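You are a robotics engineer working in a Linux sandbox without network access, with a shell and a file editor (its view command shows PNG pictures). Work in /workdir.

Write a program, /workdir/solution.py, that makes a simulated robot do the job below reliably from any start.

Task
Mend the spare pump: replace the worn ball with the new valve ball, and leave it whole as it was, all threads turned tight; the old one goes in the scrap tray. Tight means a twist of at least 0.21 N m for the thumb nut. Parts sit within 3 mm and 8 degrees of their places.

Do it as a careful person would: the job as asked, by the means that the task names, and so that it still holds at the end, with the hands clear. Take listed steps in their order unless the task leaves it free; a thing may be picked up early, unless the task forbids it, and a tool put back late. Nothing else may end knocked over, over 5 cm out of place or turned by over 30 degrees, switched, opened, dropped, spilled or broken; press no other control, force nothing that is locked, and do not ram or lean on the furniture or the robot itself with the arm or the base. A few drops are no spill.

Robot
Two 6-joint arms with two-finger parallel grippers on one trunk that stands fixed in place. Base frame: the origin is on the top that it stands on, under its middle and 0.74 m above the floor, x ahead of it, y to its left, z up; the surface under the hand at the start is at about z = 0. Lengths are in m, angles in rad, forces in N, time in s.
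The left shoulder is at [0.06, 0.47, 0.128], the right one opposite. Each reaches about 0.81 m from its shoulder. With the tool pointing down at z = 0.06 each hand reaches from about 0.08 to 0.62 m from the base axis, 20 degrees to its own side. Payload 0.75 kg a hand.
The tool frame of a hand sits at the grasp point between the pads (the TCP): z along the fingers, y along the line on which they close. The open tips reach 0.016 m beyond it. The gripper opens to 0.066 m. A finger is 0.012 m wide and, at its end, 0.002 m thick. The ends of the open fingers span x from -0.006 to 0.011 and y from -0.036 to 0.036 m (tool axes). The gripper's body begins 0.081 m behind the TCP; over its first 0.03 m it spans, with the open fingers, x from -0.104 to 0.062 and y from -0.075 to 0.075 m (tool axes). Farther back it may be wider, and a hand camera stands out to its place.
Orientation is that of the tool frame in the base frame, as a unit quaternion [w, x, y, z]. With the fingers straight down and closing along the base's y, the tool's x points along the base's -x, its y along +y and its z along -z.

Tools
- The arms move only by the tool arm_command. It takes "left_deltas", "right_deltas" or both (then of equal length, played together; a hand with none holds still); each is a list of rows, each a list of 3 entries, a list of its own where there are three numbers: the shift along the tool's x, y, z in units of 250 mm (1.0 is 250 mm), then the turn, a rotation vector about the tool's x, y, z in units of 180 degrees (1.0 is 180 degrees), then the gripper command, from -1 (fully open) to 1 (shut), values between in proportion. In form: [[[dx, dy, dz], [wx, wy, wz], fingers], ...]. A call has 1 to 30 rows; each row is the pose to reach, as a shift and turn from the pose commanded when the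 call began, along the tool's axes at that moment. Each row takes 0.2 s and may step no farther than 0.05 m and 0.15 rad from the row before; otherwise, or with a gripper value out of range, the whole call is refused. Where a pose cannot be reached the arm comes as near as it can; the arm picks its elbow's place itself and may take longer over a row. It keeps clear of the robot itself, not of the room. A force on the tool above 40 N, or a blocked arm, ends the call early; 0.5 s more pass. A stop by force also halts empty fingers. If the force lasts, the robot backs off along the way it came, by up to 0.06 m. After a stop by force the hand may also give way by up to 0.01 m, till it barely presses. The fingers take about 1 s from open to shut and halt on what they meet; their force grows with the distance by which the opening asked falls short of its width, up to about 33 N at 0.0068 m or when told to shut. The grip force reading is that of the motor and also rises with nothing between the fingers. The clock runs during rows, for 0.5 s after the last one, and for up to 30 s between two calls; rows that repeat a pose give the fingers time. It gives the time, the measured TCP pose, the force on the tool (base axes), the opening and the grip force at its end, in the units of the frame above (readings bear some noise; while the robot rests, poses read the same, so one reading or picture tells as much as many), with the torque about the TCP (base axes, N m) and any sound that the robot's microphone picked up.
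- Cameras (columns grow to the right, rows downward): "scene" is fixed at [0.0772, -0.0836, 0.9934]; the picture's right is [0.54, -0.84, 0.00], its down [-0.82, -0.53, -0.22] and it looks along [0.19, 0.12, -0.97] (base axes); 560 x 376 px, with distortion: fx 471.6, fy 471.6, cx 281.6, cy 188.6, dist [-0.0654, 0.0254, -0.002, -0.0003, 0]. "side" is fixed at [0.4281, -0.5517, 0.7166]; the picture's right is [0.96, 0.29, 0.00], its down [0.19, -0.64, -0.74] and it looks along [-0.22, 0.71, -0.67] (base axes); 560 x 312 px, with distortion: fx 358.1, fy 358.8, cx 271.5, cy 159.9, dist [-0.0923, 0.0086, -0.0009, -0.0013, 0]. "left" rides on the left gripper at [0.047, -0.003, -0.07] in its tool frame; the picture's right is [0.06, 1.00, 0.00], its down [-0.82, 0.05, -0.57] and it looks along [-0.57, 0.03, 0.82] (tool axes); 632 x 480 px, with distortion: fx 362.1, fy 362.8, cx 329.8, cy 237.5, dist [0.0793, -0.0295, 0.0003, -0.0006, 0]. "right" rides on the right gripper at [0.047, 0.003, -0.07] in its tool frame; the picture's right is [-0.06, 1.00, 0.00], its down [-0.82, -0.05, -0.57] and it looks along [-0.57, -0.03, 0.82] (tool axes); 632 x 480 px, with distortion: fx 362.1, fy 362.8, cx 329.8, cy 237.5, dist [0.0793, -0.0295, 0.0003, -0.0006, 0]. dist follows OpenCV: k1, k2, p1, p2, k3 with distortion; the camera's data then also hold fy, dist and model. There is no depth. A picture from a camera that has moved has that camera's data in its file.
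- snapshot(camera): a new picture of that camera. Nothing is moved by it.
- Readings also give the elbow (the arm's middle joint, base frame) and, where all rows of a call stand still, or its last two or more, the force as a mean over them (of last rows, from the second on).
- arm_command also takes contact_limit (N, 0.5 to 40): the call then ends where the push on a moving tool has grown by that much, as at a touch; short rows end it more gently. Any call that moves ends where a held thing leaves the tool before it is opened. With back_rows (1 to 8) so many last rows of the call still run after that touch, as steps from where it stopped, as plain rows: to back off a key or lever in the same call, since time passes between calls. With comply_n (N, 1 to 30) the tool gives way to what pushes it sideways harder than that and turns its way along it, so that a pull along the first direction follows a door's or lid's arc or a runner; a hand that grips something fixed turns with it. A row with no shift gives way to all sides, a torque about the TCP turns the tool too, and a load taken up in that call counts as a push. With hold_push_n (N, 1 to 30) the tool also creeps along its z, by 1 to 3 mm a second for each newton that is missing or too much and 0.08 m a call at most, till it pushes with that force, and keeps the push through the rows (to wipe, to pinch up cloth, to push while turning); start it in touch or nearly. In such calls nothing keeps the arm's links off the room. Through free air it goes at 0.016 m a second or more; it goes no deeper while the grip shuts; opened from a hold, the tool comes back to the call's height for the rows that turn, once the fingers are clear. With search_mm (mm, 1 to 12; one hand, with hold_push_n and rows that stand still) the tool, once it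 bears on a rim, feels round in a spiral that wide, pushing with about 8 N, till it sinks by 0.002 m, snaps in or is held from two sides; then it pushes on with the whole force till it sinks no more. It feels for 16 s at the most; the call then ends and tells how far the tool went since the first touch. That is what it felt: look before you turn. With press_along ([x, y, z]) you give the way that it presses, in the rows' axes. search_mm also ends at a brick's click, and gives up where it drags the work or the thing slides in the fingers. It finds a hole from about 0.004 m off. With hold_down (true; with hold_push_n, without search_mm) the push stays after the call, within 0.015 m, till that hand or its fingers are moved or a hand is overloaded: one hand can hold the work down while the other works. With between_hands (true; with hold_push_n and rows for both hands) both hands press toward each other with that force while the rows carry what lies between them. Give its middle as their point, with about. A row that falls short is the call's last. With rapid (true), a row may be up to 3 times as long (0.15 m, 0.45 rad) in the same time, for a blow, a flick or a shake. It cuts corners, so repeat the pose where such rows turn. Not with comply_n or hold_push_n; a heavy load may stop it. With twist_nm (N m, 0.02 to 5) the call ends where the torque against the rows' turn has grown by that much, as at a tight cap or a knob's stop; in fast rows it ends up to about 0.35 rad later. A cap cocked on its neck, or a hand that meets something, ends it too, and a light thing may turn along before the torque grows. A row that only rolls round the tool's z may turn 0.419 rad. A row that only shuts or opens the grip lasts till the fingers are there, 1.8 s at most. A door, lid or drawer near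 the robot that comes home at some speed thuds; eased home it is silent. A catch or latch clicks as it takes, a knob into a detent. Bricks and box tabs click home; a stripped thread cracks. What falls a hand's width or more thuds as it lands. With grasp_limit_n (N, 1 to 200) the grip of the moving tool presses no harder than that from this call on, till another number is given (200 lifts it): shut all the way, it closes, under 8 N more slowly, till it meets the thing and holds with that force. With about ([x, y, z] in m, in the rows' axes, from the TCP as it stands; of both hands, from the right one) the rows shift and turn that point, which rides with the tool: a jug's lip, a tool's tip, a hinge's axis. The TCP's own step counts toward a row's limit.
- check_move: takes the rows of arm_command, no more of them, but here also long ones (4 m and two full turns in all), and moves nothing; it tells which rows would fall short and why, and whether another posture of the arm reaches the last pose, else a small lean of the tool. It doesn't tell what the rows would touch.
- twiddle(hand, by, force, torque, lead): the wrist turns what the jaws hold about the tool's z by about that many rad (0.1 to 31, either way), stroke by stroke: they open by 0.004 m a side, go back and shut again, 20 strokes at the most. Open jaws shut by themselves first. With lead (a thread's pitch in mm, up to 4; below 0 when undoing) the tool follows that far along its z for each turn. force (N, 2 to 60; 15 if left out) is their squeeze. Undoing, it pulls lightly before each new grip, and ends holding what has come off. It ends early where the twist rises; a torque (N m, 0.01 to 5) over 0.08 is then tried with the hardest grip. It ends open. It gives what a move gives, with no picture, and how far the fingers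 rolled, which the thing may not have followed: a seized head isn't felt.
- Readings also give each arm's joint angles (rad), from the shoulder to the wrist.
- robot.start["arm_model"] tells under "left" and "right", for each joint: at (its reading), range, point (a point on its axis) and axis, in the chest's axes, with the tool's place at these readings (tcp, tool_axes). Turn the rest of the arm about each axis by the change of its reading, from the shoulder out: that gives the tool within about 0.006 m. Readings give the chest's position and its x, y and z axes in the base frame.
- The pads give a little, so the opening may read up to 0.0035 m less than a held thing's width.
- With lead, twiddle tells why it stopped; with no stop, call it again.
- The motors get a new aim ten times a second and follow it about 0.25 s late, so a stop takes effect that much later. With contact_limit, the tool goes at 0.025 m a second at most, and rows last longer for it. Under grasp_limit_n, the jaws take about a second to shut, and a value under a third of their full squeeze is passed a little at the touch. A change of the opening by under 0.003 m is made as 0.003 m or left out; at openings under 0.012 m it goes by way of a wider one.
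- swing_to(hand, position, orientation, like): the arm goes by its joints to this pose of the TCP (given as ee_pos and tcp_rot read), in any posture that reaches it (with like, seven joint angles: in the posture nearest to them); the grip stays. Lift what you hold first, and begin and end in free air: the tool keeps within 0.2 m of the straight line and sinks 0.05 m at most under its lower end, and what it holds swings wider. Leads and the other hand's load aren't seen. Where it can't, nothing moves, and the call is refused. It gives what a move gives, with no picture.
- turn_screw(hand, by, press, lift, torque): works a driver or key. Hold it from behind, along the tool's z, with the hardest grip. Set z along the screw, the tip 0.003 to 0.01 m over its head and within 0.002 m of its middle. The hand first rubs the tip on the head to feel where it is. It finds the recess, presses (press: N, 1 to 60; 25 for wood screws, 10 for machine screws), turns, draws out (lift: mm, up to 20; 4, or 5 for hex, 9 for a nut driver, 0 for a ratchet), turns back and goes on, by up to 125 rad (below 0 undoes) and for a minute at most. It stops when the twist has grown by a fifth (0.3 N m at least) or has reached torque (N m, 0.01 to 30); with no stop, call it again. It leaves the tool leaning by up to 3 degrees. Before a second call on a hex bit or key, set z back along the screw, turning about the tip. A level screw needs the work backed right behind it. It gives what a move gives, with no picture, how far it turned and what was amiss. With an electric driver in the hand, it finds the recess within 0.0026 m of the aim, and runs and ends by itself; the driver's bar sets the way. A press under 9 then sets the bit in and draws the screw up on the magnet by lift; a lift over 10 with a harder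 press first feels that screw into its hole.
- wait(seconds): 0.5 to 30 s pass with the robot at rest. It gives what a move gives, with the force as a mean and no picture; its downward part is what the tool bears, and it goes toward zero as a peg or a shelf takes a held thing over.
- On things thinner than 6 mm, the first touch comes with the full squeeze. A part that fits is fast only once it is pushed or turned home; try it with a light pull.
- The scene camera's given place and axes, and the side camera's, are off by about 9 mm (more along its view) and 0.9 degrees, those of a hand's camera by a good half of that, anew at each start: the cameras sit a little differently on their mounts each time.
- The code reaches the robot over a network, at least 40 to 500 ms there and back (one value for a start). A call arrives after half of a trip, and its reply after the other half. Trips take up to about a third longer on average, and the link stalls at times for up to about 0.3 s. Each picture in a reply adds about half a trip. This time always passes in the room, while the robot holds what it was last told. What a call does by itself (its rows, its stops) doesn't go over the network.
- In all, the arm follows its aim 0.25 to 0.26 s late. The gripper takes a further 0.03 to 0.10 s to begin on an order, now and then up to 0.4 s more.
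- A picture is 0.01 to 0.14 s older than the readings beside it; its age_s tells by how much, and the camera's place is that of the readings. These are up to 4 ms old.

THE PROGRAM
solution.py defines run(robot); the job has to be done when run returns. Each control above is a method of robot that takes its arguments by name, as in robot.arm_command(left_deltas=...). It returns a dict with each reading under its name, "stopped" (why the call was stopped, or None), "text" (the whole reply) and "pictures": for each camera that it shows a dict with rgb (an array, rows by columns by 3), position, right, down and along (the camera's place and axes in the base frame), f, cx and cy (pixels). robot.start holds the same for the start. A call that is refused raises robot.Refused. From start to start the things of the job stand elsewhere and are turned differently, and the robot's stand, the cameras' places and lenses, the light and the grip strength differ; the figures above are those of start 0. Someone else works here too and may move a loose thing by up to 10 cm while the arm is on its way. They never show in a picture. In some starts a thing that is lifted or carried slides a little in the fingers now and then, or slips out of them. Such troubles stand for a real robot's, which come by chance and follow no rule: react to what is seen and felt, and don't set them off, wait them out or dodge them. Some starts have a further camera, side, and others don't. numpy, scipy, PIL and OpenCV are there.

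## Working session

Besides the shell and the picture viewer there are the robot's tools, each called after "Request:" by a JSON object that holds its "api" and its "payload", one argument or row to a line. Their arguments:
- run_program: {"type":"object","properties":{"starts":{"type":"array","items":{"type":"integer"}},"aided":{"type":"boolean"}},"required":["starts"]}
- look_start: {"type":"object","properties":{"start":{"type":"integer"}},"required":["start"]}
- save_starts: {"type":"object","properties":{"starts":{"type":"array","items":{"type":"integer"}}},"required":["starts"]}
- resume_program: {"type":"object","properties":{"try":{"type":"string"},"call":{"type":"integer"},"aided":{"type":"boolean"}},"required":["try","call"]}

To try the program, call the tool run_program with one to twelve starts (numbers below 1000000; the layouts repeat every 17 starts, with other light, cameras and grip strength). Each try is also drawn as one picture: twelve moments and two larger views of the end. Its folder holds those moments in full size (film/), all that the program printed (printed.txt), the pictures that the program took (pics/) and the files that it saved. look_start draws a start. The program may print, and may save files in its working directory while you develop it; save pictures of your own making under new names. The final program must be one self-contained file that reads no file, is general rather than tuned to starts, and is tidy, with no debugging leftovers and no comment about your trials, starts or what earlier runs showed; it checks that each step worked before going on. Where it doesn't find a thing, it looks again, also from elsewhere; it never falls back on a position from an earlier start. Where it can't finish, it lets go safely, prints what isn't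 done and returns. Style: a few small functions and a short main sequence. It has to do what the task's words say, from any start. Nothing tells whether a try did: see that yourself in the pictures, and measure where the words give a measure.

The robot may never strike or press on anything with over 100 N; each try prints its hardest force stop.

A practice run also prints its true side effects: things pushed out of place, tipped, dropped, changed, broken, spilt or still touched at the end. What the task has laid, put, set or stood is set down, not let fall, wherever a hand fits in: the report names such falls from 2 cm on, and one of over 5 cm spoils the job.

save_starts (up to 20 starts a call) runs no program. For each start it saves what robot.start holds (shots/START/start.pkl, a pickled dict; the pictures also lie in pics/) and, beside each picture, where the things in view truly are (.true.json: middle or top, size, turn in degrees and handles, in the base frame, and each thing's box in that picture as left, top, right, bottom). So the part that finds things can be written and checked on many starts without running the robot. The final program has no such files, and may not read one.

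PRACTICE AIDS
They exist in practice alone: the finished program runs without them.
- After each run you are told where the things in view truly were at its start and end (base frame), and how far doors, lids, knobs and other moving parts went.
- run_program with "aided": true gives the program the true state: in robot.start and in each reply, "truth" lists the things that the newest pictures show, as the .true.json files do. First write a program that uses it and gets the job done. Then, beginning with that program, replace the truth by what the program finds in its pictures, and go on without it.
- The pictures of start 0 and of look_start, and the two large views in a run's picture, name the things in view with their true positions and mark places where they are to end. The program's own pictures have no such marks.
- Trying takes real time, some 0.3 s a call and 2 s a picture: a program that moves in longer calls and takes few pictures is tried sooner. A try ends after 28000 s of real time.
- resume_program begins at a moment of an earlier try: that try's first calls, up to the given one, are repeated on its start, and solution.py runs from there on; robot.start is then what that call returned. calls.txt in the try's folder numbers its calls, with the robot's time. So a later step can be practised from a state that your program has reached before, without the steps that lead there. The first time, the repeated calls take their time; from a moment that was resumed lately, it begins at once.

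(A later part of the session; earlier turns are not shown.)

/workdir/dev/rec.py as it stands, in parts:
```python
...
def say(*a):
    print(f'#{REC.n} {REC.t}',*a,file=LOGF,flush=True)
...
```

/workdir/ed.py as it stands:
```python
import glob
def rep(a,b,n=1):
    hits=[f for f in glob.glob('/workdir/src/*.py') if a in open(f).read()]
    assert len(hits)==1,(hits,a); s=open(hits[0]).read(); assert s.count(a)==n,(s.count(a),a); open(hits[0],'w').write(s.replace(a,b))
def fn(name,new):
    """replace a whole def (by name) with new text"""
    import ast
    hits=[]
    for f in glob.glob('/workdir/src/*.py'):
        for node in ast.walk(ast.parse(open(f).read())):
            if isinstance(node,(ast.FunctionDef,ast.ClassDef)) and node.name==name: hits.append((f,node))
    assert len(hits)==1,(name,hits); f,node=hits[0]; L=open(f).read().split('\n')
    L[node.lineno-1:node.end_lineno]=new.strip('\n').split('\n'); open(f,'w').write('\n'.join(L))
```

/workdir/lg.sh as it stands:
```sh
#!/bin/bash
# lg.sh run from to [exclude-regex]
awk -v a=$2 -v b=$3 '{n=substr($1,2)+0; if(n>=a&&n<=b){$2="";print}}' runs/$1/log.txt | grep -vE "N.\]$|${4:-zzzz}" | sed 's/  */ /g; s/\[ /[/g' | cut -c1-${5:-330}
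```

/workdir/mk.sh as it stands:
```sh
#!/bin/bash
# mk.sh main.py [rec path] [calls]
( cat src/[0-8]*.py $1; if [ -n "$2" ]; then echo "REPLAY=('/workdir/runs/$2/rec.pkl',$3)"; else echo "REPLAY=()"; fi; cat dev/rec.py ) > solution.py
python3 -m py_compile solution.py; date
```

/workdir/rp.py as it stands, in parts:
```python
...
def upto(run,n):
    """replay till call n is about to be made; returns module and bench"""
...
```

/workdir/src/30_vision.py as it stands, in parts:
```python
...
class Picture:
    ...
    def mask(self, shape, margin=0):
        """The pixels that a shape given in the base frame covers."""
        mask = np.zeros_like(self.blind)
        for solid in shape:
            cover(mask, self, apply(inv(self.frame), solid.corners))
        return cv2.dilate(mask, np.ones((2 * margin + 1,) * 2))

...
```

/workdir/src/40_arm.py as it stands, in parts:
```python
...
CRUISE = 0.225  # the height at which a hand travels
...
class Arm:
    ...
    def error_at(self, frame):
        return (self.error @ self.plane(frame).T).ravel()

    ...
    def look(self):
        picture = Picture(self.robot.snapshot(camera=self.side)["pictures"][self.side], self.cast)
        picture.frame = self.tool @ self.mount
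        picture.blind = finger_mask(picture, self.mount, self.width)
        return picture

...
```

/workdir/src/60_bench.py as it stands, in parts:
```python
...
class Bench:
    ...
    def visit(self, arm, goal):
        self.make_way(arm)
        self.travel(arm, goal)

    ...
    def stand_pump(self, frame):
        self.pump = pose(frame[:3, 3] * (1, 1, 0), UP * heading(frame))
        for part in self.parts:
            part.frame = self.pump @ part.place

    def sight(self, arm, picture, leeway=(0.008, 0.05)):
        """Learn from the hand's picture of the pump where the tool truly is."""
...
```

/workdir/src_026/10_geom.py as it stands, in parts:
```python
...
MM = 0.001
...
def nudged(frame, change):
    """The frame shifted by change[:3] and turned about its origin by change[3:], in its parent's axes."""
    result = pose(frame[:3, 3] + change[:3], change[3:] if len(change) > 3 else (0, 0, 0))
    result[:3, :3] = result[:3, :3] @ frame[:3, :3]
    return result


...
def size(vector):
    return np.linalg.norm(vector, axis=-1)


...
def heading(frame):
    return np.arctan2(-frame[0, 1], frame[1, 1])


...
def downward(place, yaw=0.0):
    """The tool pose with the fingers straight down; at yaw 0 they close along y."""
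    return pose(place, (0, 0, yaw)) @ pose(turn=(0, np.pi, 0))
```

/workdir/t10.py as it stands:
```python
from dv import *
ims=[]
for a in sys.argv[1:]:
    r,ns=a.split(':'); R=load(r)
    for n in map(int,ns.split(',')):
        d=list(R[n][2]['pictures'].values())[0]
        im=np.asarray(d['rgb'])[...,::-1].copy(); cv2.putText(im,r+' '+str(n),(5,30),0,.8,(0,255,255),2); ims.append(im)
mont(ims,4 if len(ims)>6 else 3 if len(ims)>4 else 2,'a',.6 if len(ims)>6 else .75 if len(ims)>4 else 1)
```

```bash
cd /workdir && python3 - <<'E'
from ed import *
fn('pin_pump','''
def pin_pump(bench, arm):
    """Correct the pump's place by a look along it, from farther back at later attempts; True if it hardly moved."""
    distance = 0.15 + 0.01 * bench.attempt
    bench.visit(arm, bench.pump @ downward((0, arm.sign * distance, CRUISE), -arm.sign * np.pi / 2))
    bench.sight(arm, arm.look(), (0.02, 0.06))
    shift = -arm.error_at(arm.read)[:3]
    bench.stand_pump(nudged(bench.pump, shift))
    arm.error[0, :2] = 0
    say('pump', bench.pump[:2, 3], heading(bench.pump))  #D
    return size(shift[:2]) < 8 * MM
''')
E
grep -E "MISHAP|found|plan|hold" runs/028_start111/log.txt | tail -22 | cut -c1-110 | head -12; n=$(grep "found" runs/028_start111/log.txt | grep -v NOT | head -2 | cut -d' ' -f1 | tr -d '#' | tr '\n' ',' | sed 's/,$//'); python3 t10.py 028_start111:$n
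```

```text
#139 245.8 found right nut NOT SEEN
#142 256.0 found right nut NOT SEEN
#145 265.3 found right nut NOT SEEN
#147 270.9 found right nut NOT SEEN
#149 275.6 found right nut NOT SEEN
#152 285.5 found right nut NOT SEEN
#155 293.5 found right nut NOT SEEN
#158 300.5 found right nut NOT SEEN
#162 313.7 found right nut [ -91.2 -452.2   24.5] tilt [-2.8 -1.5] yaw 0.1
#162 313.7 MISHAP no hand reaches the place for the right nut
#167 329.6 found right nut [ -88.6 -448.    24.2] tilt [-2.1  1.4] yaw -0.0
#167 329.6 MISHAP no hand reaches the place for the right nut
```

View /workdir/view/a.jpg

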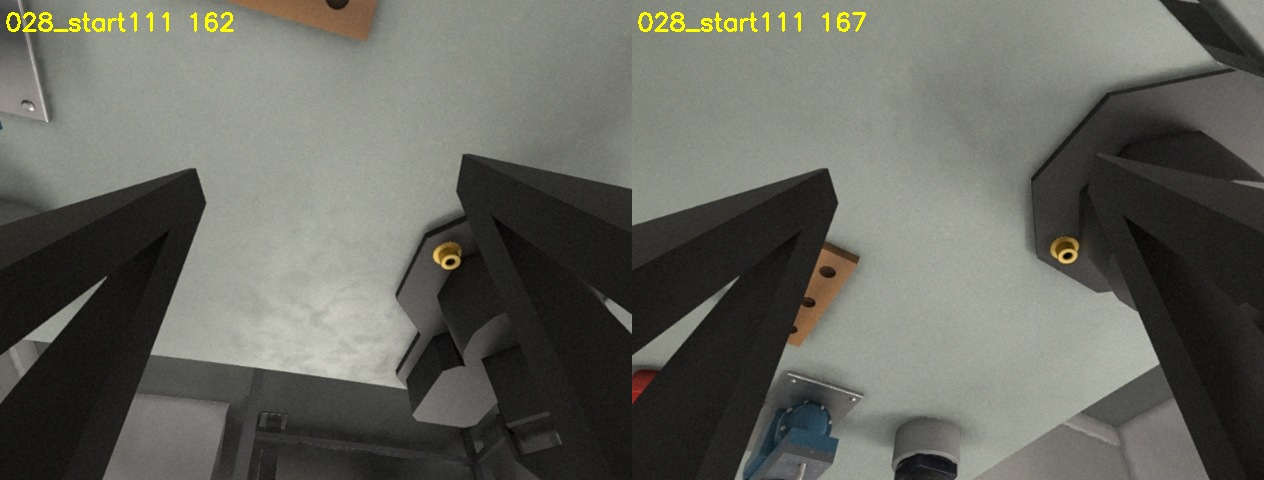

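```bash
cd /workdir && ./mk.sh dev/m1.py; OMP_NUM_THREADS=1 timeout 500 python3 mock.py 026_start202 028_start17
```

```text
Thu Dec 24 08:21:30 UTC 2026
026_start202 The pump is mended.
wall 25 cpu 26 08:21:56
left nut left 11.7 [-0. 0. 80.];worn ball left 12.0 [-11. -4. 17.];worn ball left 12.5 [ -15. -19. -132.];new ball left 14.8 [-21. -12. -0.];left nut left 11.1 [ -0. 0. -22.];
028_start17 The pump is mended.
wall 20 cpu 46 08:22:16
manifold left 11.0 [ 0. -0. 60.];worn ball left 11.8 [-23. -8. -22.];worn ball left 12.0 [-23. -8. -22.];new ball left 11.3 [ -12. 21. -103.];new ball left 10.2 [-10. -6. 2.];new ball left 11.3 [-10. -6. 2.];manifold left 13.2 [-0. 3. 60.];
```

Request:
{"api": "run_program", "payload": {
  "starts": [17,34,39,49,212,213,214,215,216,217,218,219]
}}

```text
start 17: the program ran to its end; ended at 329 s after 155 calls; force stops 0; side effects: none; picture: runs/029_start17/film.png
truly, at the start (base frame, m): valve ball middle [0.373, 0.061, 0.011], turned 163.0 degrees; manifold middle [0.285, 0.01, 0.122], turned -90.0 degrees; thumb nut middle [0.285, 0.12, 0.11], turned -90.0 degrees; thumb nut middle [0.285, -0.1, 0.11], turned -90.0 degrees; pump scrap top [0.26, 0.187, 0.004], turned -161.0 degrees; scrap tray middle [0.26, 0.187, 0.015], turned -161.0 degrees; ball rest middle [0.365, -0.24, 0.006], turned -90.0 degrees; leaflet middle [0.586, 0.027, 0.133], turned -83.0 degrees
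truly, at the end (base frame, m): valve ball middle [0.373, 0.061, 0.011], turned 163.0 degrees; manifold middle [0.285, 0.01, 0.122], turned -90.0 degrees; thumb nut middle [0.303, 0.168, 0.017], turned -44.0 degrees; thumb nut middle [0.285, -0.1, 0.11], turned -90.0 degrees; pump scrap top [0.258, 0.182, 0.004], turned -163.0 degrees; ball rest middle [0.365, -0.24, 0.006], turned -90.0 degrees; scrap tray middle [0.258, 0.182, 0.015], turned -163.0 degrees; sealed spares carton middle [0.645, -0.355, 0.015], turned -94.0 degrees; sealed spares carton middle [0.645, 0.375, 0.015], turned -84.0 degrees
Mishap: the left nut slipped out of the fingers.
Stopped: the left nut is nowhere to be seen. Not done: take off the left nut; take off the right nut; take off the manifold; single out the worn ball; take off the cage; scrap the worn ball; put on the new ball; cage in the new ball; put on the other cage; put on the manifold; screw on the left nut; screw on the right nut; screw on the left nut.
wall 419 cpu 30 08:30:15

start 34: the program ran to its end; ended at 875 s after 589 calls; force stops 0; side effects: none; picture: runs/029_start34/film.png
truly, at the start (base frame, m): valve ball middle [0.373, 0.061, 0.011], turned 163.0 degrees; manifold middle [0.285, 0.01, 0.122], turned -90.0 degrees; thumb nut middle [0.285, 0.12, 0.11], turned -90.0 degrees; thumb nut middle [0.285, -0.1, 0.11], turned -90.0 degrees; pump scrap top [0.26, 0.187, 0.004], turned -161.0 degrees; scrap tray middle [0.26, 0.187, 0.015], turned -161.0 degrees; ball rest middle [0.365, -0.24, 0.006], turned -90.0 degrees; leaflet middle [0.586, 0.027, 0.133], turned -83.0 degrees
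truly, at the end (base frame, m): valve ball middle [0.286, -0.035, 0.108], turned 30.0 degrees; manifold middle [0.285, 0.011, 0.122], turned -90.0 degrees; thumb nut middle [0.285, 0.12, 0.11], turned -136.0 degrees; thumb nut middle [0.285, -0.1, 0.11], turned -108.0 degrees; worn ball middle [0.263, 0.188, 0.015], turned -100.0 degrees; pump scrap top [0.26, 0.185, 0.004], turned -160.0 degrees; ball rest middle [0.365, -0.24, 0.006], turned -90.0 degrees; scrap tray middle [0.26, 0.185, 0.015], turned -160.0 degrees; sealed spares carton middle [0.645, -0.355, 0.015], turned -94.0 degrees; sealed spares carton middle [0.645, 0.375, 0.015], turned -84.0 degrees
The pump is mended.
wall 1157 cpu 35 08:43:02

start 39: the program ran to its end; ended at 772 s after 613 calls; force stops 0; side effects: none; picture: runs/029_start39/film.png
truly, at the start (base frame, m): valve ball middle [0.137, -0.198, 0.011], turned -30.0 degrees; manifold middle [0.185, 0.06, 0.122], turned -90.0 degrees; thumb nut middle [0.185, 0.17, 0.11], turned -90.0 degrees; thumb nut middle [0.185, -0.05, 0.11], turned -90.0 degrees; pump scrap top [0.313, 0.113, 0.004], turned 19.0 degrees; ball rest middle [0.265, -0.19, 0.006], turned -90.0 degrees; scrap tray middle [0.313, 0.113, 0.015], turned 19.0 degrees; leaflet middle [0.517, 0.079, 0.133], turned -94.0 degrees
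truly, at the end (base frame, m): valve ball middle [0.186, 0.015, 0.108], turned 45.0 degrees; manifold middle [0.186, 0.06, 0.122], turned -90.0 degrees; thumb nut middle [0.185, 0.17, 0.11], turned -130.0 degrees; thumb nut middle [0.185, -0.05, 0.11], turned -112.0 degrees; worn ball middle [0.318, 0.115, 0.015], turned -102.0 degrees; pump scrap top [0.314, 0.112, 0.004], turned 19.0 degrees; ball rest middle [0.265, -0.19, 0.006], turned -90.0 degrees; sealed spares carton middle [0.545, 0.425, 0.015], turned -84.0 degrees; sealed spares carton middle [0.545, -0.305, 0.015], turned -94.0 degrees; painted swatch middle [0.565, -0.46, 0.009], turned -120.0 degrees; sealed lacquer tin middle [0.555, 0.59, 0.039], turned -45.0 degrees; scrap tray middle [0.314, 0.112, 0.015], turned 19.0 degrees; sealed lacquer tin middle [0.555, -0.69, 0.039], turned -113.0 degrees
The pump is mended.
wall 1117 cpu 40 08:41:48

start 49: the program ran to its end; ended at 768 s after 611 calls; force stops 0; side effects: none; picture: runs/029_start49/film.png
truly, at the start (base frame, m): valve ball middle [0.274, 0.118, 0.011], turned 132.0 degrees; manifold middle [0.135, 0.01, 0.122], turned -90.0 degrees; thumb nut middle [0.135, 0.12, 0.11], turned -90.0 degrees; thumb nut middle [0.135, -0.1, 0.11], turned -90.0 degrees; pump scrap top [0.084, 0.193, 0.004], turned -158.0 degrees; sealed spares carton middle [0.495, 0.375, 0.015], turned -84.0 degrees; sealed spares carton middle [0.495, -0.355, 0.015], turned -94.0 degrees; painted swatch middle [0.515, -0.51, 0.009], turned -120.0 degrees; leaflet middle [0.412, -0.002, 0.133], turned -80.0 degrees; scrap tray middle [0.084, 0.193, 0.015], turned -158.0 degrees; ball rest middle [0.215, -0.24, 0.006], turned -90.0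 degrees; sealed lacquer tin middle [0.505, 0.54, 0.039], turned -45.0 degrees; sealed lacquer tin middle [0.505, -0.74, 0.039], turned -113.0 degrees
truly, at the end (base frame, m): valve ball middle [0.135, -0.035, 0.108], turned -46.0 degrees; manifold middle [0.135, 0.009, 0.122], turned -90.0 degrees; thumb nut middle [0.135, 0.12, 0.11], turned -115.0 degrees; thumb nut middle [0.135, -0.1, 0.11], turned -105.0 degrees; worn ball middle [0.081, 0.186, 0.015], turned 140.0 degrees; pump scrap top [0.085, 0.191, 0.004], turned -158.0 degrees; ball rest middle [0.215, -0.24, 0.006], turned -90.0 degrees; sealed spares carton middle [0.495, -0.355, 0.015], turned -94.0 degrees; sealed spares carton middle [0.495, 0.375, 0.015], turned -84.0 degrees; sealed lacquer tin middle [0.505, 0.54, 0.039], turned -45.0 degrees; painted swatch middle [0.515, -0.51, 0.009], turned -120.0 degrees; scrap tray middle [0.085, 0.191, 0.015], turned -158.0 degrees
The pump is mended.
wall 1074 cpu 39 08:42:13

start 212: the program ran to its end; ended at 912 s after 599 calls; force stops 0; side effects: none; picture: runs/029_start212/film.png
truly, at the start (base frame, m): valve ball middle [0.36, 0.009, 0.011], turned -64.0 degrees; manifold middle [0.235, 0.01, 0.122], turned -90.0 degrees; thumb nut middle [0.235, 0.12, 0.11], turned -90.0 degrees; thumb nut middle [0.235, -0.1, 0.11], turned -90.0 degrees; pump scrap top [0.271, 0.222, 0.004], turned 19.0 degrees; scrap tray middle [0.271, 0.222, 0.015], turned 19.0 degrees; leaflet middle [0.541, -0.01, 0.133], turned -79.0 degrees; ball rest middle [0.315, -0.24, 0.006], turned -90.0 degrees
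truly, at the end (base frame, m): valve ball middle [0.235, -0.035, 0.108], turned -74.0 degrees; manifold middle [0.236, 0.009, 0.122], turned -90.0 degrees; thumb nut middle [0.235, 0.12, 0.11], turned -131.0 degrees; thumb nut middle [0.235, -0.1, 0.11], turned -120.0 degrees; worn ball middle [0.271, 0.22, 0.015], turned 77.0 degrees; pump scrap top [0.271, 0.221, 0.004], turned 19.0 degrees; ball rest middle [0.315, -0.24, 0.006], turned -90.0 degrees; scrap tray middle [0.271, 0.221, 0.015], turned 19.0 degrees; sealed spares carton middle [0.595, -0.355, 0.015], turned -94.0 degrees; sealed spares carton middle [0.595, 0.375, 0.015], turned -84.0 degrees; sealed lacquer tin middle [0.605, 0.54, 0.039], turned -45.0 degrees; painted swatch middle [0.615, -0.51, 0.009], turned -120.0 degrees
The pump is mended.
wall 1239 cpu 38 08:44:28

start 213: the program ran to its end; ended at 953 s after 599 calls; force stops 0; side effects: none; picture: runs/029_start213/film.png
truly, at the start (base frame, m): valve ball middle [0.326, -0.143, 0.011], turned -38.0 degrees; manifold middle [0.185, 0.06, 0.122], turned -90.0 degrees; thumb nut middle [0.185, 0.17, 0.11], turned -90.0 degrees; thumb nut middle [0.185, -0.05, 0.11], turned -90.0 degrees; pump scrap top [0.325, 0.073, 0.004], turned -65.0 degrees; leaflet middle [0.515, 0.089, 0.133], turned -89.0 degrees; scrap tray middle [0.325, 0.073, 0.015], turned -65.0 degrees; ball rest middle [0.265, -0.19, 0.006], turned -90.0 degrees; sealed spares carton middle [0.545, -0.305, 0.015], turned -94.0 degrees; sealed spares carton middle [0.545, 0.425, 0.015], turned -84.0 degrees
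truly, at the end (base frame, m): valve ball middle [0.185, 0.015, 0.108], turned 24.0 degrees; manifold middle [0.185, 0.06, 0.122], turned -91.0 degrees; thumb nut middle [0.185, 0.17, 0.11], turned 174.0 degrees; thumb nut middle [0.185, -0.05, 0.11], turned -111.0 degrees; worn ball middle [0.322, 0.081, 0.015], turned -3.0 degrees; pump scrap top [0.325, 0.072, 0.004], turned -65.0 degrees; ball rest middle [0.265, -0.19, 0.006], turned -90.0 degrees; sealed spares carton middle [0.545, 0.425, 0.015], turned -84.0 degrees; sealed spares carton middle [0.545, -0.305, 0.015], turned -94.0 degrees; painted swatch middle [0.565, -0.46, 0.009], turned -120.0 degrees; sealed lacquer tin middle [0.555, 0.59, 0.039], turned -45.0 degrees; scrap tray middle [0.325, 0.072, 0.015], turned -65.0 degrees; sealed lacquer tin middle [0.555, -0.69, 0.039], turned -113.0 degrees; leaflet middle [0.515, 0.089, 0.133], turned -89.0 degrees
The pump is mended.
wall 1294 cpu 44 08:44:49

start 214: the program ran to its end; ended at 934 s after 696 calls; force stops 0; side effects: none; picture: runs/029_start214/film.png
truly, at the start (base frame, m): valve ball middle [0.447, -0.164, 0.011], turned 161.0 degrees; manifold middle [0.285, -0.04, 0.122], turned -90.0 degrees; thumb nut middle [0.285, 0.07, 0.11], turned -90.0 degrees; thumb nut middle [0.285, -0.15, 0.11], turned -90.0 degrees; pump scrap top [0.392, 0.197, 0.004], turned -147.0 degrees; scrap tray middle [0.392, 0.197, 0.015], turned -147.0 degrees; ball rest middle [0.365, -0.29, 0.006], turned -90.0 degrees; leaflet middle [0.6, -0.042, 0.133], turned -87.0 degrees
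truly, at the end (base frame, m): manifold middle [0.284, -0.04, 0.122], turned -90.0 degrees; thumb nut middle [0.285, 0.07, 0.11], turned -159.0 degrees; thumb nut middle [0.285, -0.15, 0.11], turned 12.0 degrees; worn ball middle [0.388, 0.194, 0.015], turned 62.0 degrees; pump scrap top [0.393, 0.196, 0.004], turned -147.0 degrees; ball rest middle [0.366, -0.29, 0.006], turned -89.0 degrees; scrap tray middle [0.393, 0.196, 0.015], turned -147.0 degrees; sealed spares carton middle [0.645, -0.405, 0.015], turned -94.0 degrees; sealed lacquer tin middle [0.655, 0.49, 0.039], turned -45.0 degrees
Mishap: the right nut slipped out of the fingers.
Mishap: the right nut slipped out of the fingers.
Mishap: the right nut slipped out of the fingers.
Mishap: the right nut slipped out of the fingers.
The pump is mended.
wall 1278 cpu 68 08:45:43

start 215: the program ran to its end; ended at 945 s after 590 calls; force stops 0; side effects: none; picture: runs/029_start215/film.png
truly, at the start (base frame, m): valve ball middle [0.175, -0.164, 0.011], turned -114.0 degrees; manifold middle [0.285, -0.04, 0.122], turned -90.0 degrees; thumb nut middle [0.285, 0.07, 0.11], turned -90.0 degrees; thumb nut middle [0.285, -0.15, 0.11], turned -90.0 degrees; pump scrap top [0.322, 0.16, 0.004], turned -2.0 degrees; scrap tray middle [0.322, 0.16, 0.015], turned -2.0 degrees; ball rest middle [0.365, -0.29, 0.006], turned -90.0 degrees; leaflet middle [0.566, -0.029, 0.133], turned -71.0 degrees
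truly, at the end (base frame, m): valve ball middle [0.285, -0.085, 0.108], turned -68.0 degrees; manifold middle [0.286, -0.041, 0.122], turned -90.0 degrees; thumb nut middle [0.285, 0.07, 0.11], turned -153.0 degrees; thumb nut middle [0.285, -0.15, 0.11], turned -140.0 degrees; worn ball middle [0.315, 0.156, 0.015], turned -154.0 degrees; pump scrap top [0.32, 0.162, 0.004], turned -2.0 degrees; ball rest middle [0.365, -0.29, 0.006], turned -90.0 degrees; scrap tray middle [0.32, 0.162, 0.015], turned -2.0 degrees; sealed spares carton middle [0.645, -0.405, 0.015], turned -94.0 degrees; sealed lacquer tin middle [0.655, 0.49, 0.039], turned -45.0 degrees
The pump is mended.
wall 1247 cpu 38 08:44:32

start 216: the program ran to its end; ended at 819 s after 596 calls; force stops 0; side effects: none; picture: runs/029_start216/film.png
truly, at the start (base frame, m): valve ball middle [0.29, -0.056, 0.011], turned 47.0 degrees; manifold middle [0.185, -0.04, 0.122], turned -90.0 degrees; thumb nut middle [0.185, 0.07, 0.11], turned -90.0 degrees; thumb nut middle [0.185, -0.15, 0.11], turned -90.0 degrees; pump scrap top [0.299, 0.252, 0.004], turned -81.0 degrees; leaflet middle [0.472, -0.098, 0.133], turned -96.0 degrees; ball rest middle [0.265, -0.29, 0.006], turned -90.0 degrees; scrap tray middle [0.299, 0.252, 0.015], turned -81.0 degrees; sealed spares carton middle [0.545, -0.405, 0.015], turned -94.0 degrees
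truly, at the end (base frame, m): valve ball middle [0.185, -0.086, 0.108], turned -25.0 degrees; manifold middle [0.184, -0.041, 0.122], turned -90.0 degrees; thumb nut middle [0.185, 0.07, 0.11], turned -119.0 degrees; thumb nut middle [0.185, -0.15, 0.11], turned 155.0 degrees; worn ball middle [0.301, 0.25, 0.015], turned -7.0 degrees; pump scrap top [0.3, 0.251, 0.004], turned -81.0 degrees; ball rest middle [0.265, -0.29, 0.006], turned -90.0 degrees; scrap tray middle [0.3, 0.251, 0.015], turned -81.0 degrees; sealed spares carton middle [0.545, -0.405, 0.015], turned -94.0 degrees; sealed lacquer tin middle [0.555, 0.49, 0.039], turned -45.0 degrees; sealed spares carton middle [0.545, 0.325, 0.015], turned -84.0 degrees; painted swatch middle [0.565, -0.56, 0.009], turned -120.0 degrees; leaflet middle [0.472, -0.098, 0.133], turned -96.0 degrees
The pump is mended.
wall 1117 cpu 36 08:42:22

start 217: the program ran to its end; ended at 1002 s after 771 calls; force stops 0; side effects: none; picture: runs/029_start217/film.png
truly, at the start (base frame, m): valve ball middle [0.09, -0.025, 0.011], turned 23.0 degrees; manifold middle [0.235, 0.06, 0.122], turned -90.0 degrees; thumb nut middle [0.235, 0.17, 0.11], turned -90.0 degrees; thumb nut middle [0.235, -0.05, 0.11], turned -90.0 degrees; pump scrap top [0.304, 0.279, 0.004], turned 7.0 degrees; scrap tray middle [0.304, 0.279, 0.015], turned 7.0 degrees; leaflet middle [0.503, 0.088, 0.133], turned -85.0 degrees; ball rest middle [0.315, -0.19, 0.006], turned -90.0 degrees; painted swatch middle [0.615, -0.46, 0.009], turned -120.0 degrees
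truly, at the end (base frame, m): valve ball middle [0.235, 0.015, 0.108], turned 160.0 degrees; manifold middle [0.235, 0.061, 0.122], turned -90.0 degrees; thumb nut middle [0.235, 0.17, 0.11], turned 143.0 degrees; thumb nut middle [0.235, -0.05, 0.11], turned -120.0 degrees; worn ball middle [0.299, 0.284, 0.015], turned 67.0 degrees; pump scrap top [0.304, 0.279, 0.004], turned 7.0 degrees; scrap tray middle [0.304, 0.279, 0.015], turned 7.0 degrees; ball rest middle [0.315, -0.19, 0.006], turned -90.0 degrees; sealed spares carton middle [0.595, 0.425, 0.015], turned -84.0 degrees; sealed spares carton middle [0.595, -0.305, 0.015], turned -94.0 degrees; painted swatch middle [0.615, -0.46, 0.009], turned -120.0 degrees; sealed lacquer tin middle [0.605, 0.59, 0.039], turned -45.0 degrees; leaflet middle [0.503, 0.088, 0.133], turned -85.0 degrees
Mishap: the left nut slipped out of the fingers.
Mishap: the left nut slipped out of the fingers.
The pump is mended.
wall 1436 cpu 73 08:47:07

start 218: the program ran to its end; ended at 827 s after 608 calls; force stops 0; side effects: none; picture: runs/029_start218/film.png
truly, at the start (base frame, m): valve ball middle [0.298, -0.095, 0.011], turned 169.0 degrees; manifold middle [0.185, -0.04, 0.122], turned -90.0 degrees; thumb nut middle [0.185, 0.07, 0.11], turned -90.0 degrees; thumb nut middle [0.185, -0.15, 0.11], turned -90.0 degrees; pump scrap top [0.166, 0.222, 0.004], turned 177.0 degrees; leaflet middle [0.495, -0.078, 0.133], turned -93.0 degrees; ball rest middle [0.265, -0.29, 0.006], turned -90.0 degrees; scrap tray middle [0.166, 0.222, 0.015], turned 177.0 degrees
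truly, at the end (base frame, m): manifold middle [0.186, -0.041, 0.122], turned -90.0 degrees; thumb nut middle [0.185, 0.07, 0.11], turned -136.0 degrees; thumb nut middle [0.185, -0.15, 0.11], turned -116.0 degrees; worn ball middle [0.164, 0.226, 0.015], turned -109.0 degrees; pump scrap top [0.166, 0.221, 0.004], turned 177.0 degrees; ball rest middle [0.265, -0.29, 0.006], turned -90.0 degrees; scrap tray middle [0.166, 0.221, 0.015], turned 177.0 degrees; sealed lacquer tin middle [0.555, 0.49, 0.039], turned -45.0 degrees; sealed spares carton middle [0.545, -0.405, 0.015], turned -94.0 degrees; sealed spares carton middle [0.545, 0.325, 0.015], turned -84.0 degrees; painted swatch middle [0.565, -0.56, 0.009], turned -120.0 degrees; leaflet middle [0.495, -0.078, 0.133], turned -93.0 degrees
The pump is mended.
wall 1122 cpu 36 08:43:05

start 219: the program ran to its end; ended at 756 s after 594 calls; force stops 0; side effects: none; picture: runs/029_start219/film.png
truly, at the start (base frame, m): valve ball middle [0.274, 0.118, 0.011], turned 132.0 degrees; manifold middle [0.135, 0.01, 0.122], turned -90.0 degrees; thumb nut middle [0.135, 0.12, 0.11], turned -90.0 degrees; thumb nut middle [0.135, -0.1, 0.11], turned -90.0 degrees; pump scrap top [0.084, 0.193, 0.004], turned -158.0 degrees; leaflet middle [0.412, -0.002, 0.133], turned -80.0 degrees; scrap tray middle [0.084, 0.193, 0.015], turned -158.0 degrees; sealed spares carton middle [0.495, -0.355, 0.015], turned -94.0 degrees; painted swatch middle [0.515, -0.51, 0.009], turned -120.0 degrees; sealed spares carton middle [0.495, 0.375, 0.015], turned -84.0 degrees; ball rest middle [0.215, -0.24, 0.006], turned -90.0 degrees; sealed lacquer tin middle [0.505, -0.74, 0.039], turned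 -113.0 degrees
truly, at the end (base frame, m): valve ball middle [0.135, -0.035, 0.108], turned -11.0 degrees; manifold middle [0.135, 0.01, 0.122], turned -90.0 degrees; thumb nut middle [0.135, 0.12, 0.11], turned -104.0 degrees; thumb nut middle [0.135, -0.1, 0.11], turned -105.0 degrees; worn ball middle [0.08, 0.194, 0.015], turned -68.0 degrees; pump scrap top [0.084, 0.193, 0.004], turned -158.0 degrees; ball rest middle [0.215, -0.24, 0.006], turned -90.0 degrees; sealed spares carton middle [0.495, 0.375, 0.015], turned -84.0 degrees; sealed spares carton middle [0.495, -0.355, 0.015], turned -94.0 degrees; sealed lacquer tin middle [0.505, 0.54, 0.039], turned -45.0 degrees; painted swatch middle [0.515, -0.51, 0.009], turned -120.0 degrees; scrap tray middle [0.084, 0.193, 0.015], turned -158.0 degrees
The pump is mended.
wall 1044 cpu 38 08:41:52
```

```bash
cd /workdir && cp -r src src_029 && cp dev/m1.py dev/m1_029.py; grep -h " pump " runs/029*/log.txt | cut -d' ' -f1,4- | tr '\n' ';' | cut -c1-900; echo; grep -E "MISHAP|found|spot|hold" runs/029_start17/log.txt | cut -c1-120 | sed -n 4,12p; n=$(grep "found" runs/029_start17/log.txt | head -3 | cut -d' ' -f1 | tr -d '#' | tr '\n' ',' | sed 's/,$//'); python3 t10.py 029_start17:$((${n%%,*}-2)),$n
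```

```text
#9 [0.2835 0.0124] 0.007227882797861089;#11 [0.2853 0.008 ] 0.007227882797861089;#9 [0.2323 0.0079] -0.0033705023555383354;#11 [0.2343 0.0041] -0.003370502355538335;#9 [0.1761 0.0583] 0.012189537739476543;#11 [0.1776 0.0564] 0.012189537739476543;#9 [ 0.2875 -0.0406] 0.005131391558216577;#9 [ 0.2829 -0.0461] 0.0006595867953805906;#11 [ 0.2828 -0.0466] 0.0006595867953805906;#9 [ 0.1908 -0.0404] -0.0014033786847714703;#11 [ 0.1892 -0.0419] -0.0014033786847714703;#9 [0.2359 0.0614] 0.011752780162641953;#9 [ 0.1874 -0.0396] 0.0061436905644041;#11 [ 0.1869 -0.0405] 0.0061436905644041;#9 [0.1388 0.0112] 0.015660918194569023;#11 [0.1382 0.0111] 0.015660918194569023;#9 [0.2806 0.0076] -0.007691418995779124;#11 [0.2814 0.0093] -0.007691418995779124;#9 [0.1793 0.0645] -0.0061936378446584275;#11 [0.1828 0.0611] -0.0061936378446584275;#9 [0.1358 0.0129] 0.01061765491142395;#11 [0.1374 0.0106] 0.01061

#64 114.6 MISHAP the left nut slipped out of the fingers
#69 124.5 found left nut [ 12.2 148.8  12.8] tilt [30.7 45.8] yaw 56.3
#72 133.5 spot left nut NOT SEEN
#75 141.4 found left nut NOT SEEN
#77 145.2 found left nut [ 14.3 148.2   9.3] tilt [31.1 45.4] yaw 55.8
#80 154.7 spot left nut NOT SEEN
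#83 162.4 found left nut NOT SEEN
#85 166.0 found left nut NOT SEEN
#88 172.8 found left nut [ 13.8 147.8  10.4] tilt [31.4 45.4] yaw 55.5
```

```bash
cd /workdir && ./lg.sh 029_start17 69 80 "zzz" 100 | grep -v "fit 3 0.[0-4]" | head -30; python3 t10.py 029_start17:69,72,77,80
```

```text
#69 fit 3 0.58
#69 fit 3 0.5
#69 fit 3 0.63
#69 fit 3 0.56
#69 fit 3 0.57
#69 fit 3 0.56
#69 fit 3 0.63
#69 fit 3 0.94
#69 fit 3 0.51
#69 fit 3 0.61
#69 fit 3 0.5
#69 fit 3 0.64
#69 fit 3 0.6
#69 fit 3 0.55
#69 fit 3 0.7
#69 fit 3 0.59
#69 fit 3 0.53
#69 fit 3 0.62
#69 fit 3 0.54
#69 fit 3 0.55
#69 fit 3 0.52
#69 fit 3 0.58
#69 recognised left nut 0.7028571428571428
#69 found left nut [12.2 148.8 12.8] tilt [30.7 45.8] yaw 56.3
#69 plan left nut left 67.6 [-30. 20. 107.]
#72 fit 3 0.89
#72 fit 3 0.52
#72 fit 3 0.88
#72 fit 3 0.51
#72 fit 3 0.58
```

View /workdir/view/a.jpg

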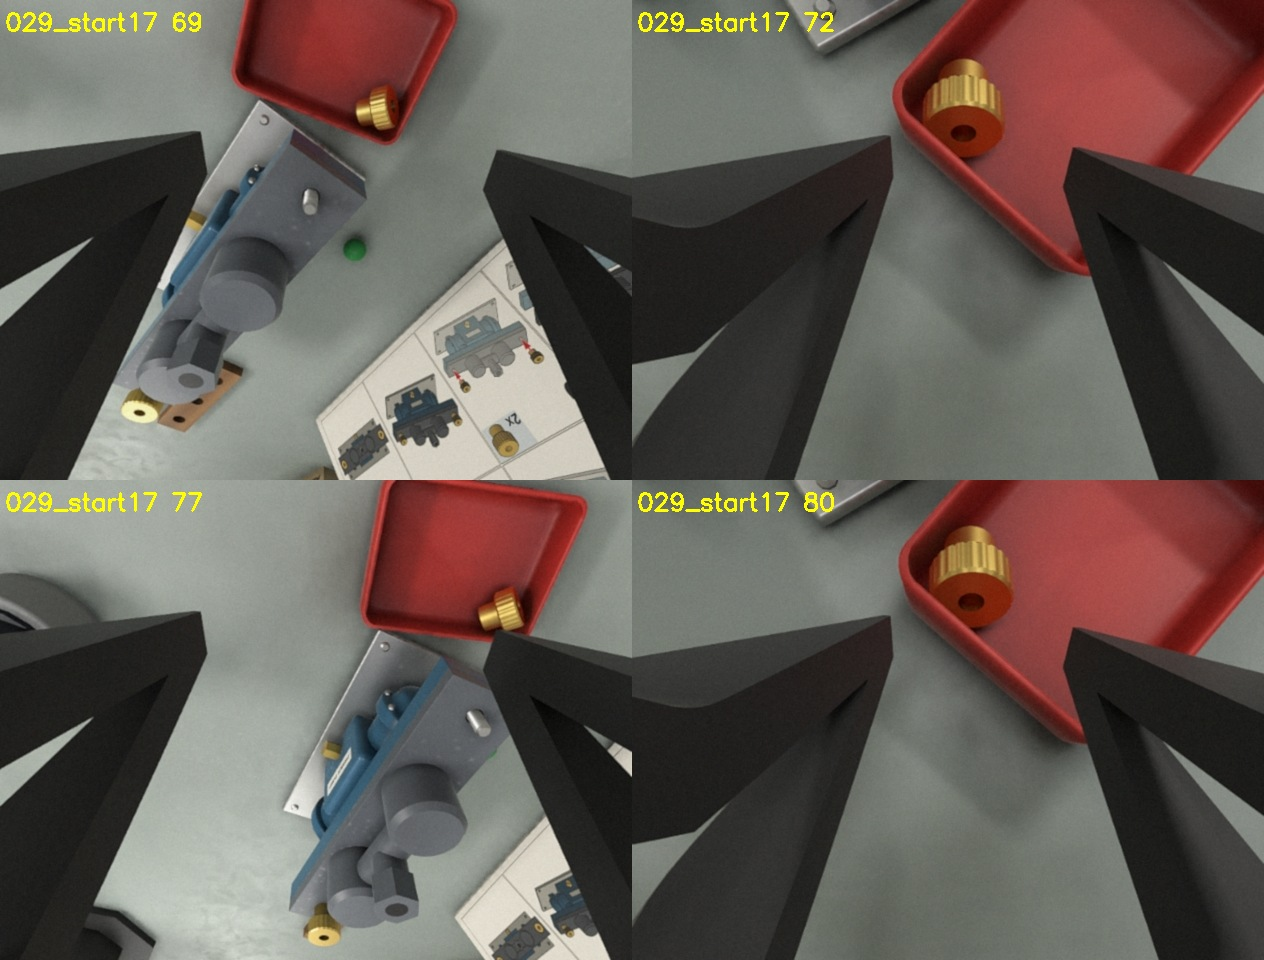

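```bash
cd /workdir && cat > t48.py <<'E'
import sys,pickle,numpy as np,rp
from rp import *
prep=rp.prepare
def p2(r):
    S=prep(r); lk=S.looks
    def looks(p,shape,colour):
        inside=(p.mask(shape)>p.blind)&(p.rgb.min(2)<228); g=p.rgb[inside,1]; h=p.hue[inside]
        print(S.REC.n,lk(p,shape,colour),np.median(h,0).round(2),np.median(h[g>=np.median(g)],0).round(2),np.median(h[g>=np.percentile(g,67)],0).round(2)); return lk(p,shape,colour)
    S.looks=lambda *a: (sys.__stdout__.write(''),)and (lambda: (setattr(sys,'stdout',sys.__stdout__),looks(*a))[1])(); return S
rp.prepare=p2
upto('029_start17',81)
E
OMP_NUM_THREADS=1 python3 t48.py | awk '!s[$1]++'; for s in 214 217; do echo == $s; grep -E "MISHAP|found|hold|grip |plan" runs/029_start$s/log.txt | grep -v NOT | grep -B3 -A1 MISHAP | cut -d' ' -f1- | sed 's/  */ /g' | cut -c1-115; done
```

```text
69 False [ 0.01 -0.08] [ 0.01 -0.08] [ 0.01 -0.08]
#69 124.5 recognised left nut 0.7028571428571428
72 False [0.95 0.63] [0.32 0.57] [0.25 0.56]
#72 133.5 recognised left nut 0.5
75 False [0.46 0.6 ] [0.23 0.57] [0.21 0.54]
#75 141.4 recognised left nut 0.5
77 True [0.32 0.59] [0.22 0.56] [0.21 0.55]
#77 145.2 recognised left nut 0.785079503972411
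80 False [0.99 0.64] [0.32 0.57] [0.25 0.57]
#80 154.7 recognised left nut 0.5
== 214
#122 194.8 grip r z130.5 lag 0,-1,-11 f 2,4,-1 tq 0.0 w 26.2
#127 198.0 hold -0.7,0.3,-1.7 -0.2,-1.0,-0.0 [ 0.0076 0.0015 -1. -0.0012 0. 0.0228]
#127 198.0 plan right nut right 2.7 [ 0. 0. -47.]
#129 207.9 MISHAP the right nut slipped out of the fingers
#134 217.2 found right nut [ -72.7 -279.6 21. ] tilt [-0.9 1.2] yaw -0.3
--
#150 242.5 grip r z22.5 lag -0,-1,-1 f -2,-0,5 tq -0.03 w 26.8
#151 242.5 hold -0.2,1.1,-0.2 -0.1,0.3,0.1 [ 0.6288 0.0149 0.7774 -0.007 -0.0003 -0.0004]
#151 242.5 plan right nut right 2.5 [ 32. -17. -123.]
#152 245.3 MISHAP the right nut slipped out of the fingers
#158 257.7 found right nut [ -72.7 -294.5 22.3] tilt [-0. 1.] yaw -0.3
--
#170 277.0 grip r z22.4 lag -0,1,0 f -1,3,4 tq -0.09 w 27.0
#171 277.0 hold -0.1,1.7,0.1 -0.4,0.1,0.3 [ 0.6072 0.0201 0.7943 -0.0068 -0.0003 -0.0006]
#171 277.0 plan right nut right 3.0 [ 36. 1. -124.]
#173 284.4 MISHAP the right nut slipped out of the fingers
#196 328.7 found right nut [ 31.7 -645.2 10.3] tilt [-57.3 -0.8] yaw -179.2
--
#207 341.0 grip r z19.8 lag -3,2,-2 f -2,2,1 tq 0.07 w 26.6
#208 341.0 hold -0.1,0.4,-0.2 -0.3,0.3,-0.4 [ 0.7943 -0.0195 -0.6072 -0.0105 0.0005 0.0207]
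#208 341.0 plan right nut right 4.3 [ 31. 18. -95.]
#209 343.0 MISHAP the right nut slipped out of the fingers
#214 350.4 found right nut [-118.1 -644.3 -8.4] tilt [1.2 0.7] yaw -0.3
== 217
#397 501.3 grip l z24.0 lag -4,1,-2 f -3,1,1 tq 0.03 w 26.3
#398 501.3 hold 0.1,0.2,0.0 -0.1,0.1,0.0 [-0.0186 -0.015 -0.9997 -0.0012 0.0002 0.0251]
#398 501.3 plan left nut left 6.7 [ -1. 1. -15.]
#399 503.6 MISHAP the left nut slipped out of the fingers
#404 508.8 found left nut [ 64.1 284.7 20.8] tilt [0.4 0.8] yaw -0.7
--
#476 595.8 grip l z24.1 lag -1,-1,0 f 1,1,6 tq 0.0 w 26.3
#477 595.8 hold 0.1,-0.1,0.2 0.0,0.0,-0.0 [-0.0222 -0.0116 -0.9997 -0.0005 0.0002 0.0255]
#477 595.8 plan left nut left 7.2 [ -1. 1. -60.]
#478 598.3 MISHAP the left nut slipped out of the fingers
#483 603.8 found left nut [222. 454.3 25. ] tilt [1.9 1.7] yaw -0.6
```

```bash
cd /workdir && ls && cat final.sh && grep -n "def looks" -A32 src/30_vision.py
```

```text
__pycache__
an1.py
an2.py
an3.py
ba.py
cache
cache_cage.pkl
cache_side.pkl
cands.pkl
cs.py
dev
dv.py
ed.py
final.sh
fing.pkl
fing.py
fing2.py
fing3.py
lag.pkl
lg.sh
mk.sh
mkstate.py
mock.py
mont.py
p1.py
pics
rp.py
runs
shots
sm.sh
solution.py
src
src_015
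src_017
src_025
src_026
src_029
src_v1
start0
t1.py
t10.py
t11.py
t12.py
t13.py
t14.py
t15.py
t16.py
t17.py
t18.py
t19.py
t2.py
t20.py
t21.py
t22.py
t23.py
t24.py
t25.py
t26.py
t27.py
t28.py
t29.py
t3.py
t30.py
t31.py
t32.py
t33.py
t33b.py
t34.py
t35.py
t36.py
t37.py
t38.py
t39.py
t4.py
t40.py
t41.py
t42.py
t43.py
t44.py
t45.py
t46.py
t47.py
t48.py
t5.py
t6.py
t7.py
t8.py
t9.py
tab.py
tmp_res.pkl
view
#!/bin/bash
cat dev/head.py src/[0-8]*.py dev/m1.py | grep -v '#D$' > solution.py
python3 -m py_compile solution.py
awk 'length>120{print FILENAME": "NR": "length}' solution.py
grep -nE "\b(say|st|tr|cmp|DEBUG|g6|truth|open)\(" solution.py
python3 - <<'P'
import ast,collections,builtins,symtable
src=open('solution.py').read(); T=ast.parse(src)
loads=collections.Counter(n.id for n in ast.walk(T) if isinstance(n,ast.Name) and isinstance(n.ctx,ast.Load))
attrs=collections.Counter(n.attr for n in ast.walk(T) if isinstance(n,ast.Attribute) and isinstance(n.ctx,ast.Load))
top=symtable.symtable(src,'s','exec'); G={s.get_name() for s in top.get_symbols() if s.is_assigned() or s.is_imported()}
print('unused globals',[g for g in G if not loads[g]])
print('unused methods',[f.name for c in T.body if isinstance(c,ast.ClassDef) for f in c.body if isinstance(f,ast.FunctionDef) and not attrs[f.name] and f.name!='__init__'])
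print('unused attrs',{n.attr for n in ast.walk(T) if isinstance(n,ast.Attribute) and isinstance(n.ctx,ast.Store) and not attrs[n.attr]})
for f in ast.walk(T):
    if isinstance(f,ast.FunctionDef):
        N=[n for n in ast.walk(f) if isinstance(n,ast.Name)]
        un=({n.id for n in N if isinstance(n.ctx,ast.Store)}|{a.arg for a in f.args.args})-{n.id for n in N if isinstance(n.ctx,ast.Load)}-{'_','self'}
        if un: print('unused in',f.name,un)
def walk(t):
    for s in t.get_symbols():
        if s.is_global() and s.get_name() not in G and not hasattr(builtins,s.get_name()): print('undefined',t.get_name(),s.get_name())
    for c in t.get_children(): walk(c)
walk(top)
print(len(src.split('\n')),'lines; longest functions',sorted([(f.end_lineno-f.lineno+1,f.name) for f in ast.walk(T) if isinstance(f,ast.FunctionDef)])[-6:])
P
255:def looks(picture, shape, colour):
256-    """Whether most of what shows of a shape given in the base frame has a colour, glare aside."""
257-    inside = (picture.mask(shape) > picture.blind) & (picture.rgb.min(2) < 228)
258-    hue = (HUES | TINTS)[colour]
259-    return inside.any() and size(np.median(picture.hue[inside], 0) - hue) < 0.015 + 0.45 * size(hue)
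260-
261-
262-def patches(picture, colour, height, least, most):
263-    """The middles of the patches of a colour that lie at a height and whose area is in a range (cm2), largest first."""
264-    found = []
265-    for contour in cv2.findContours(coloured(picture, colour).astype(np.uint8), cv2.RETR_LIST, 1)[0]:
266-        rim = np.concatenate([contour + corner for corner in itertools.product((-0.5, 0.5), repeat=2)])
267-        points = picture.on_level(rim, height)[:, :2].astype(np.float32)
268-        area = cv2.contourArea(cv2.convexHull(points)) * 1e4
269-        if least < area < most and cv2.contourArea(contour, oriented=True) <= 0:
270-            found.append((area, cv2.minAreaRect(points)[0]))
271-    return [np.array([*middle, height]) for _, middle in sorted(found, reverse=True)]
```

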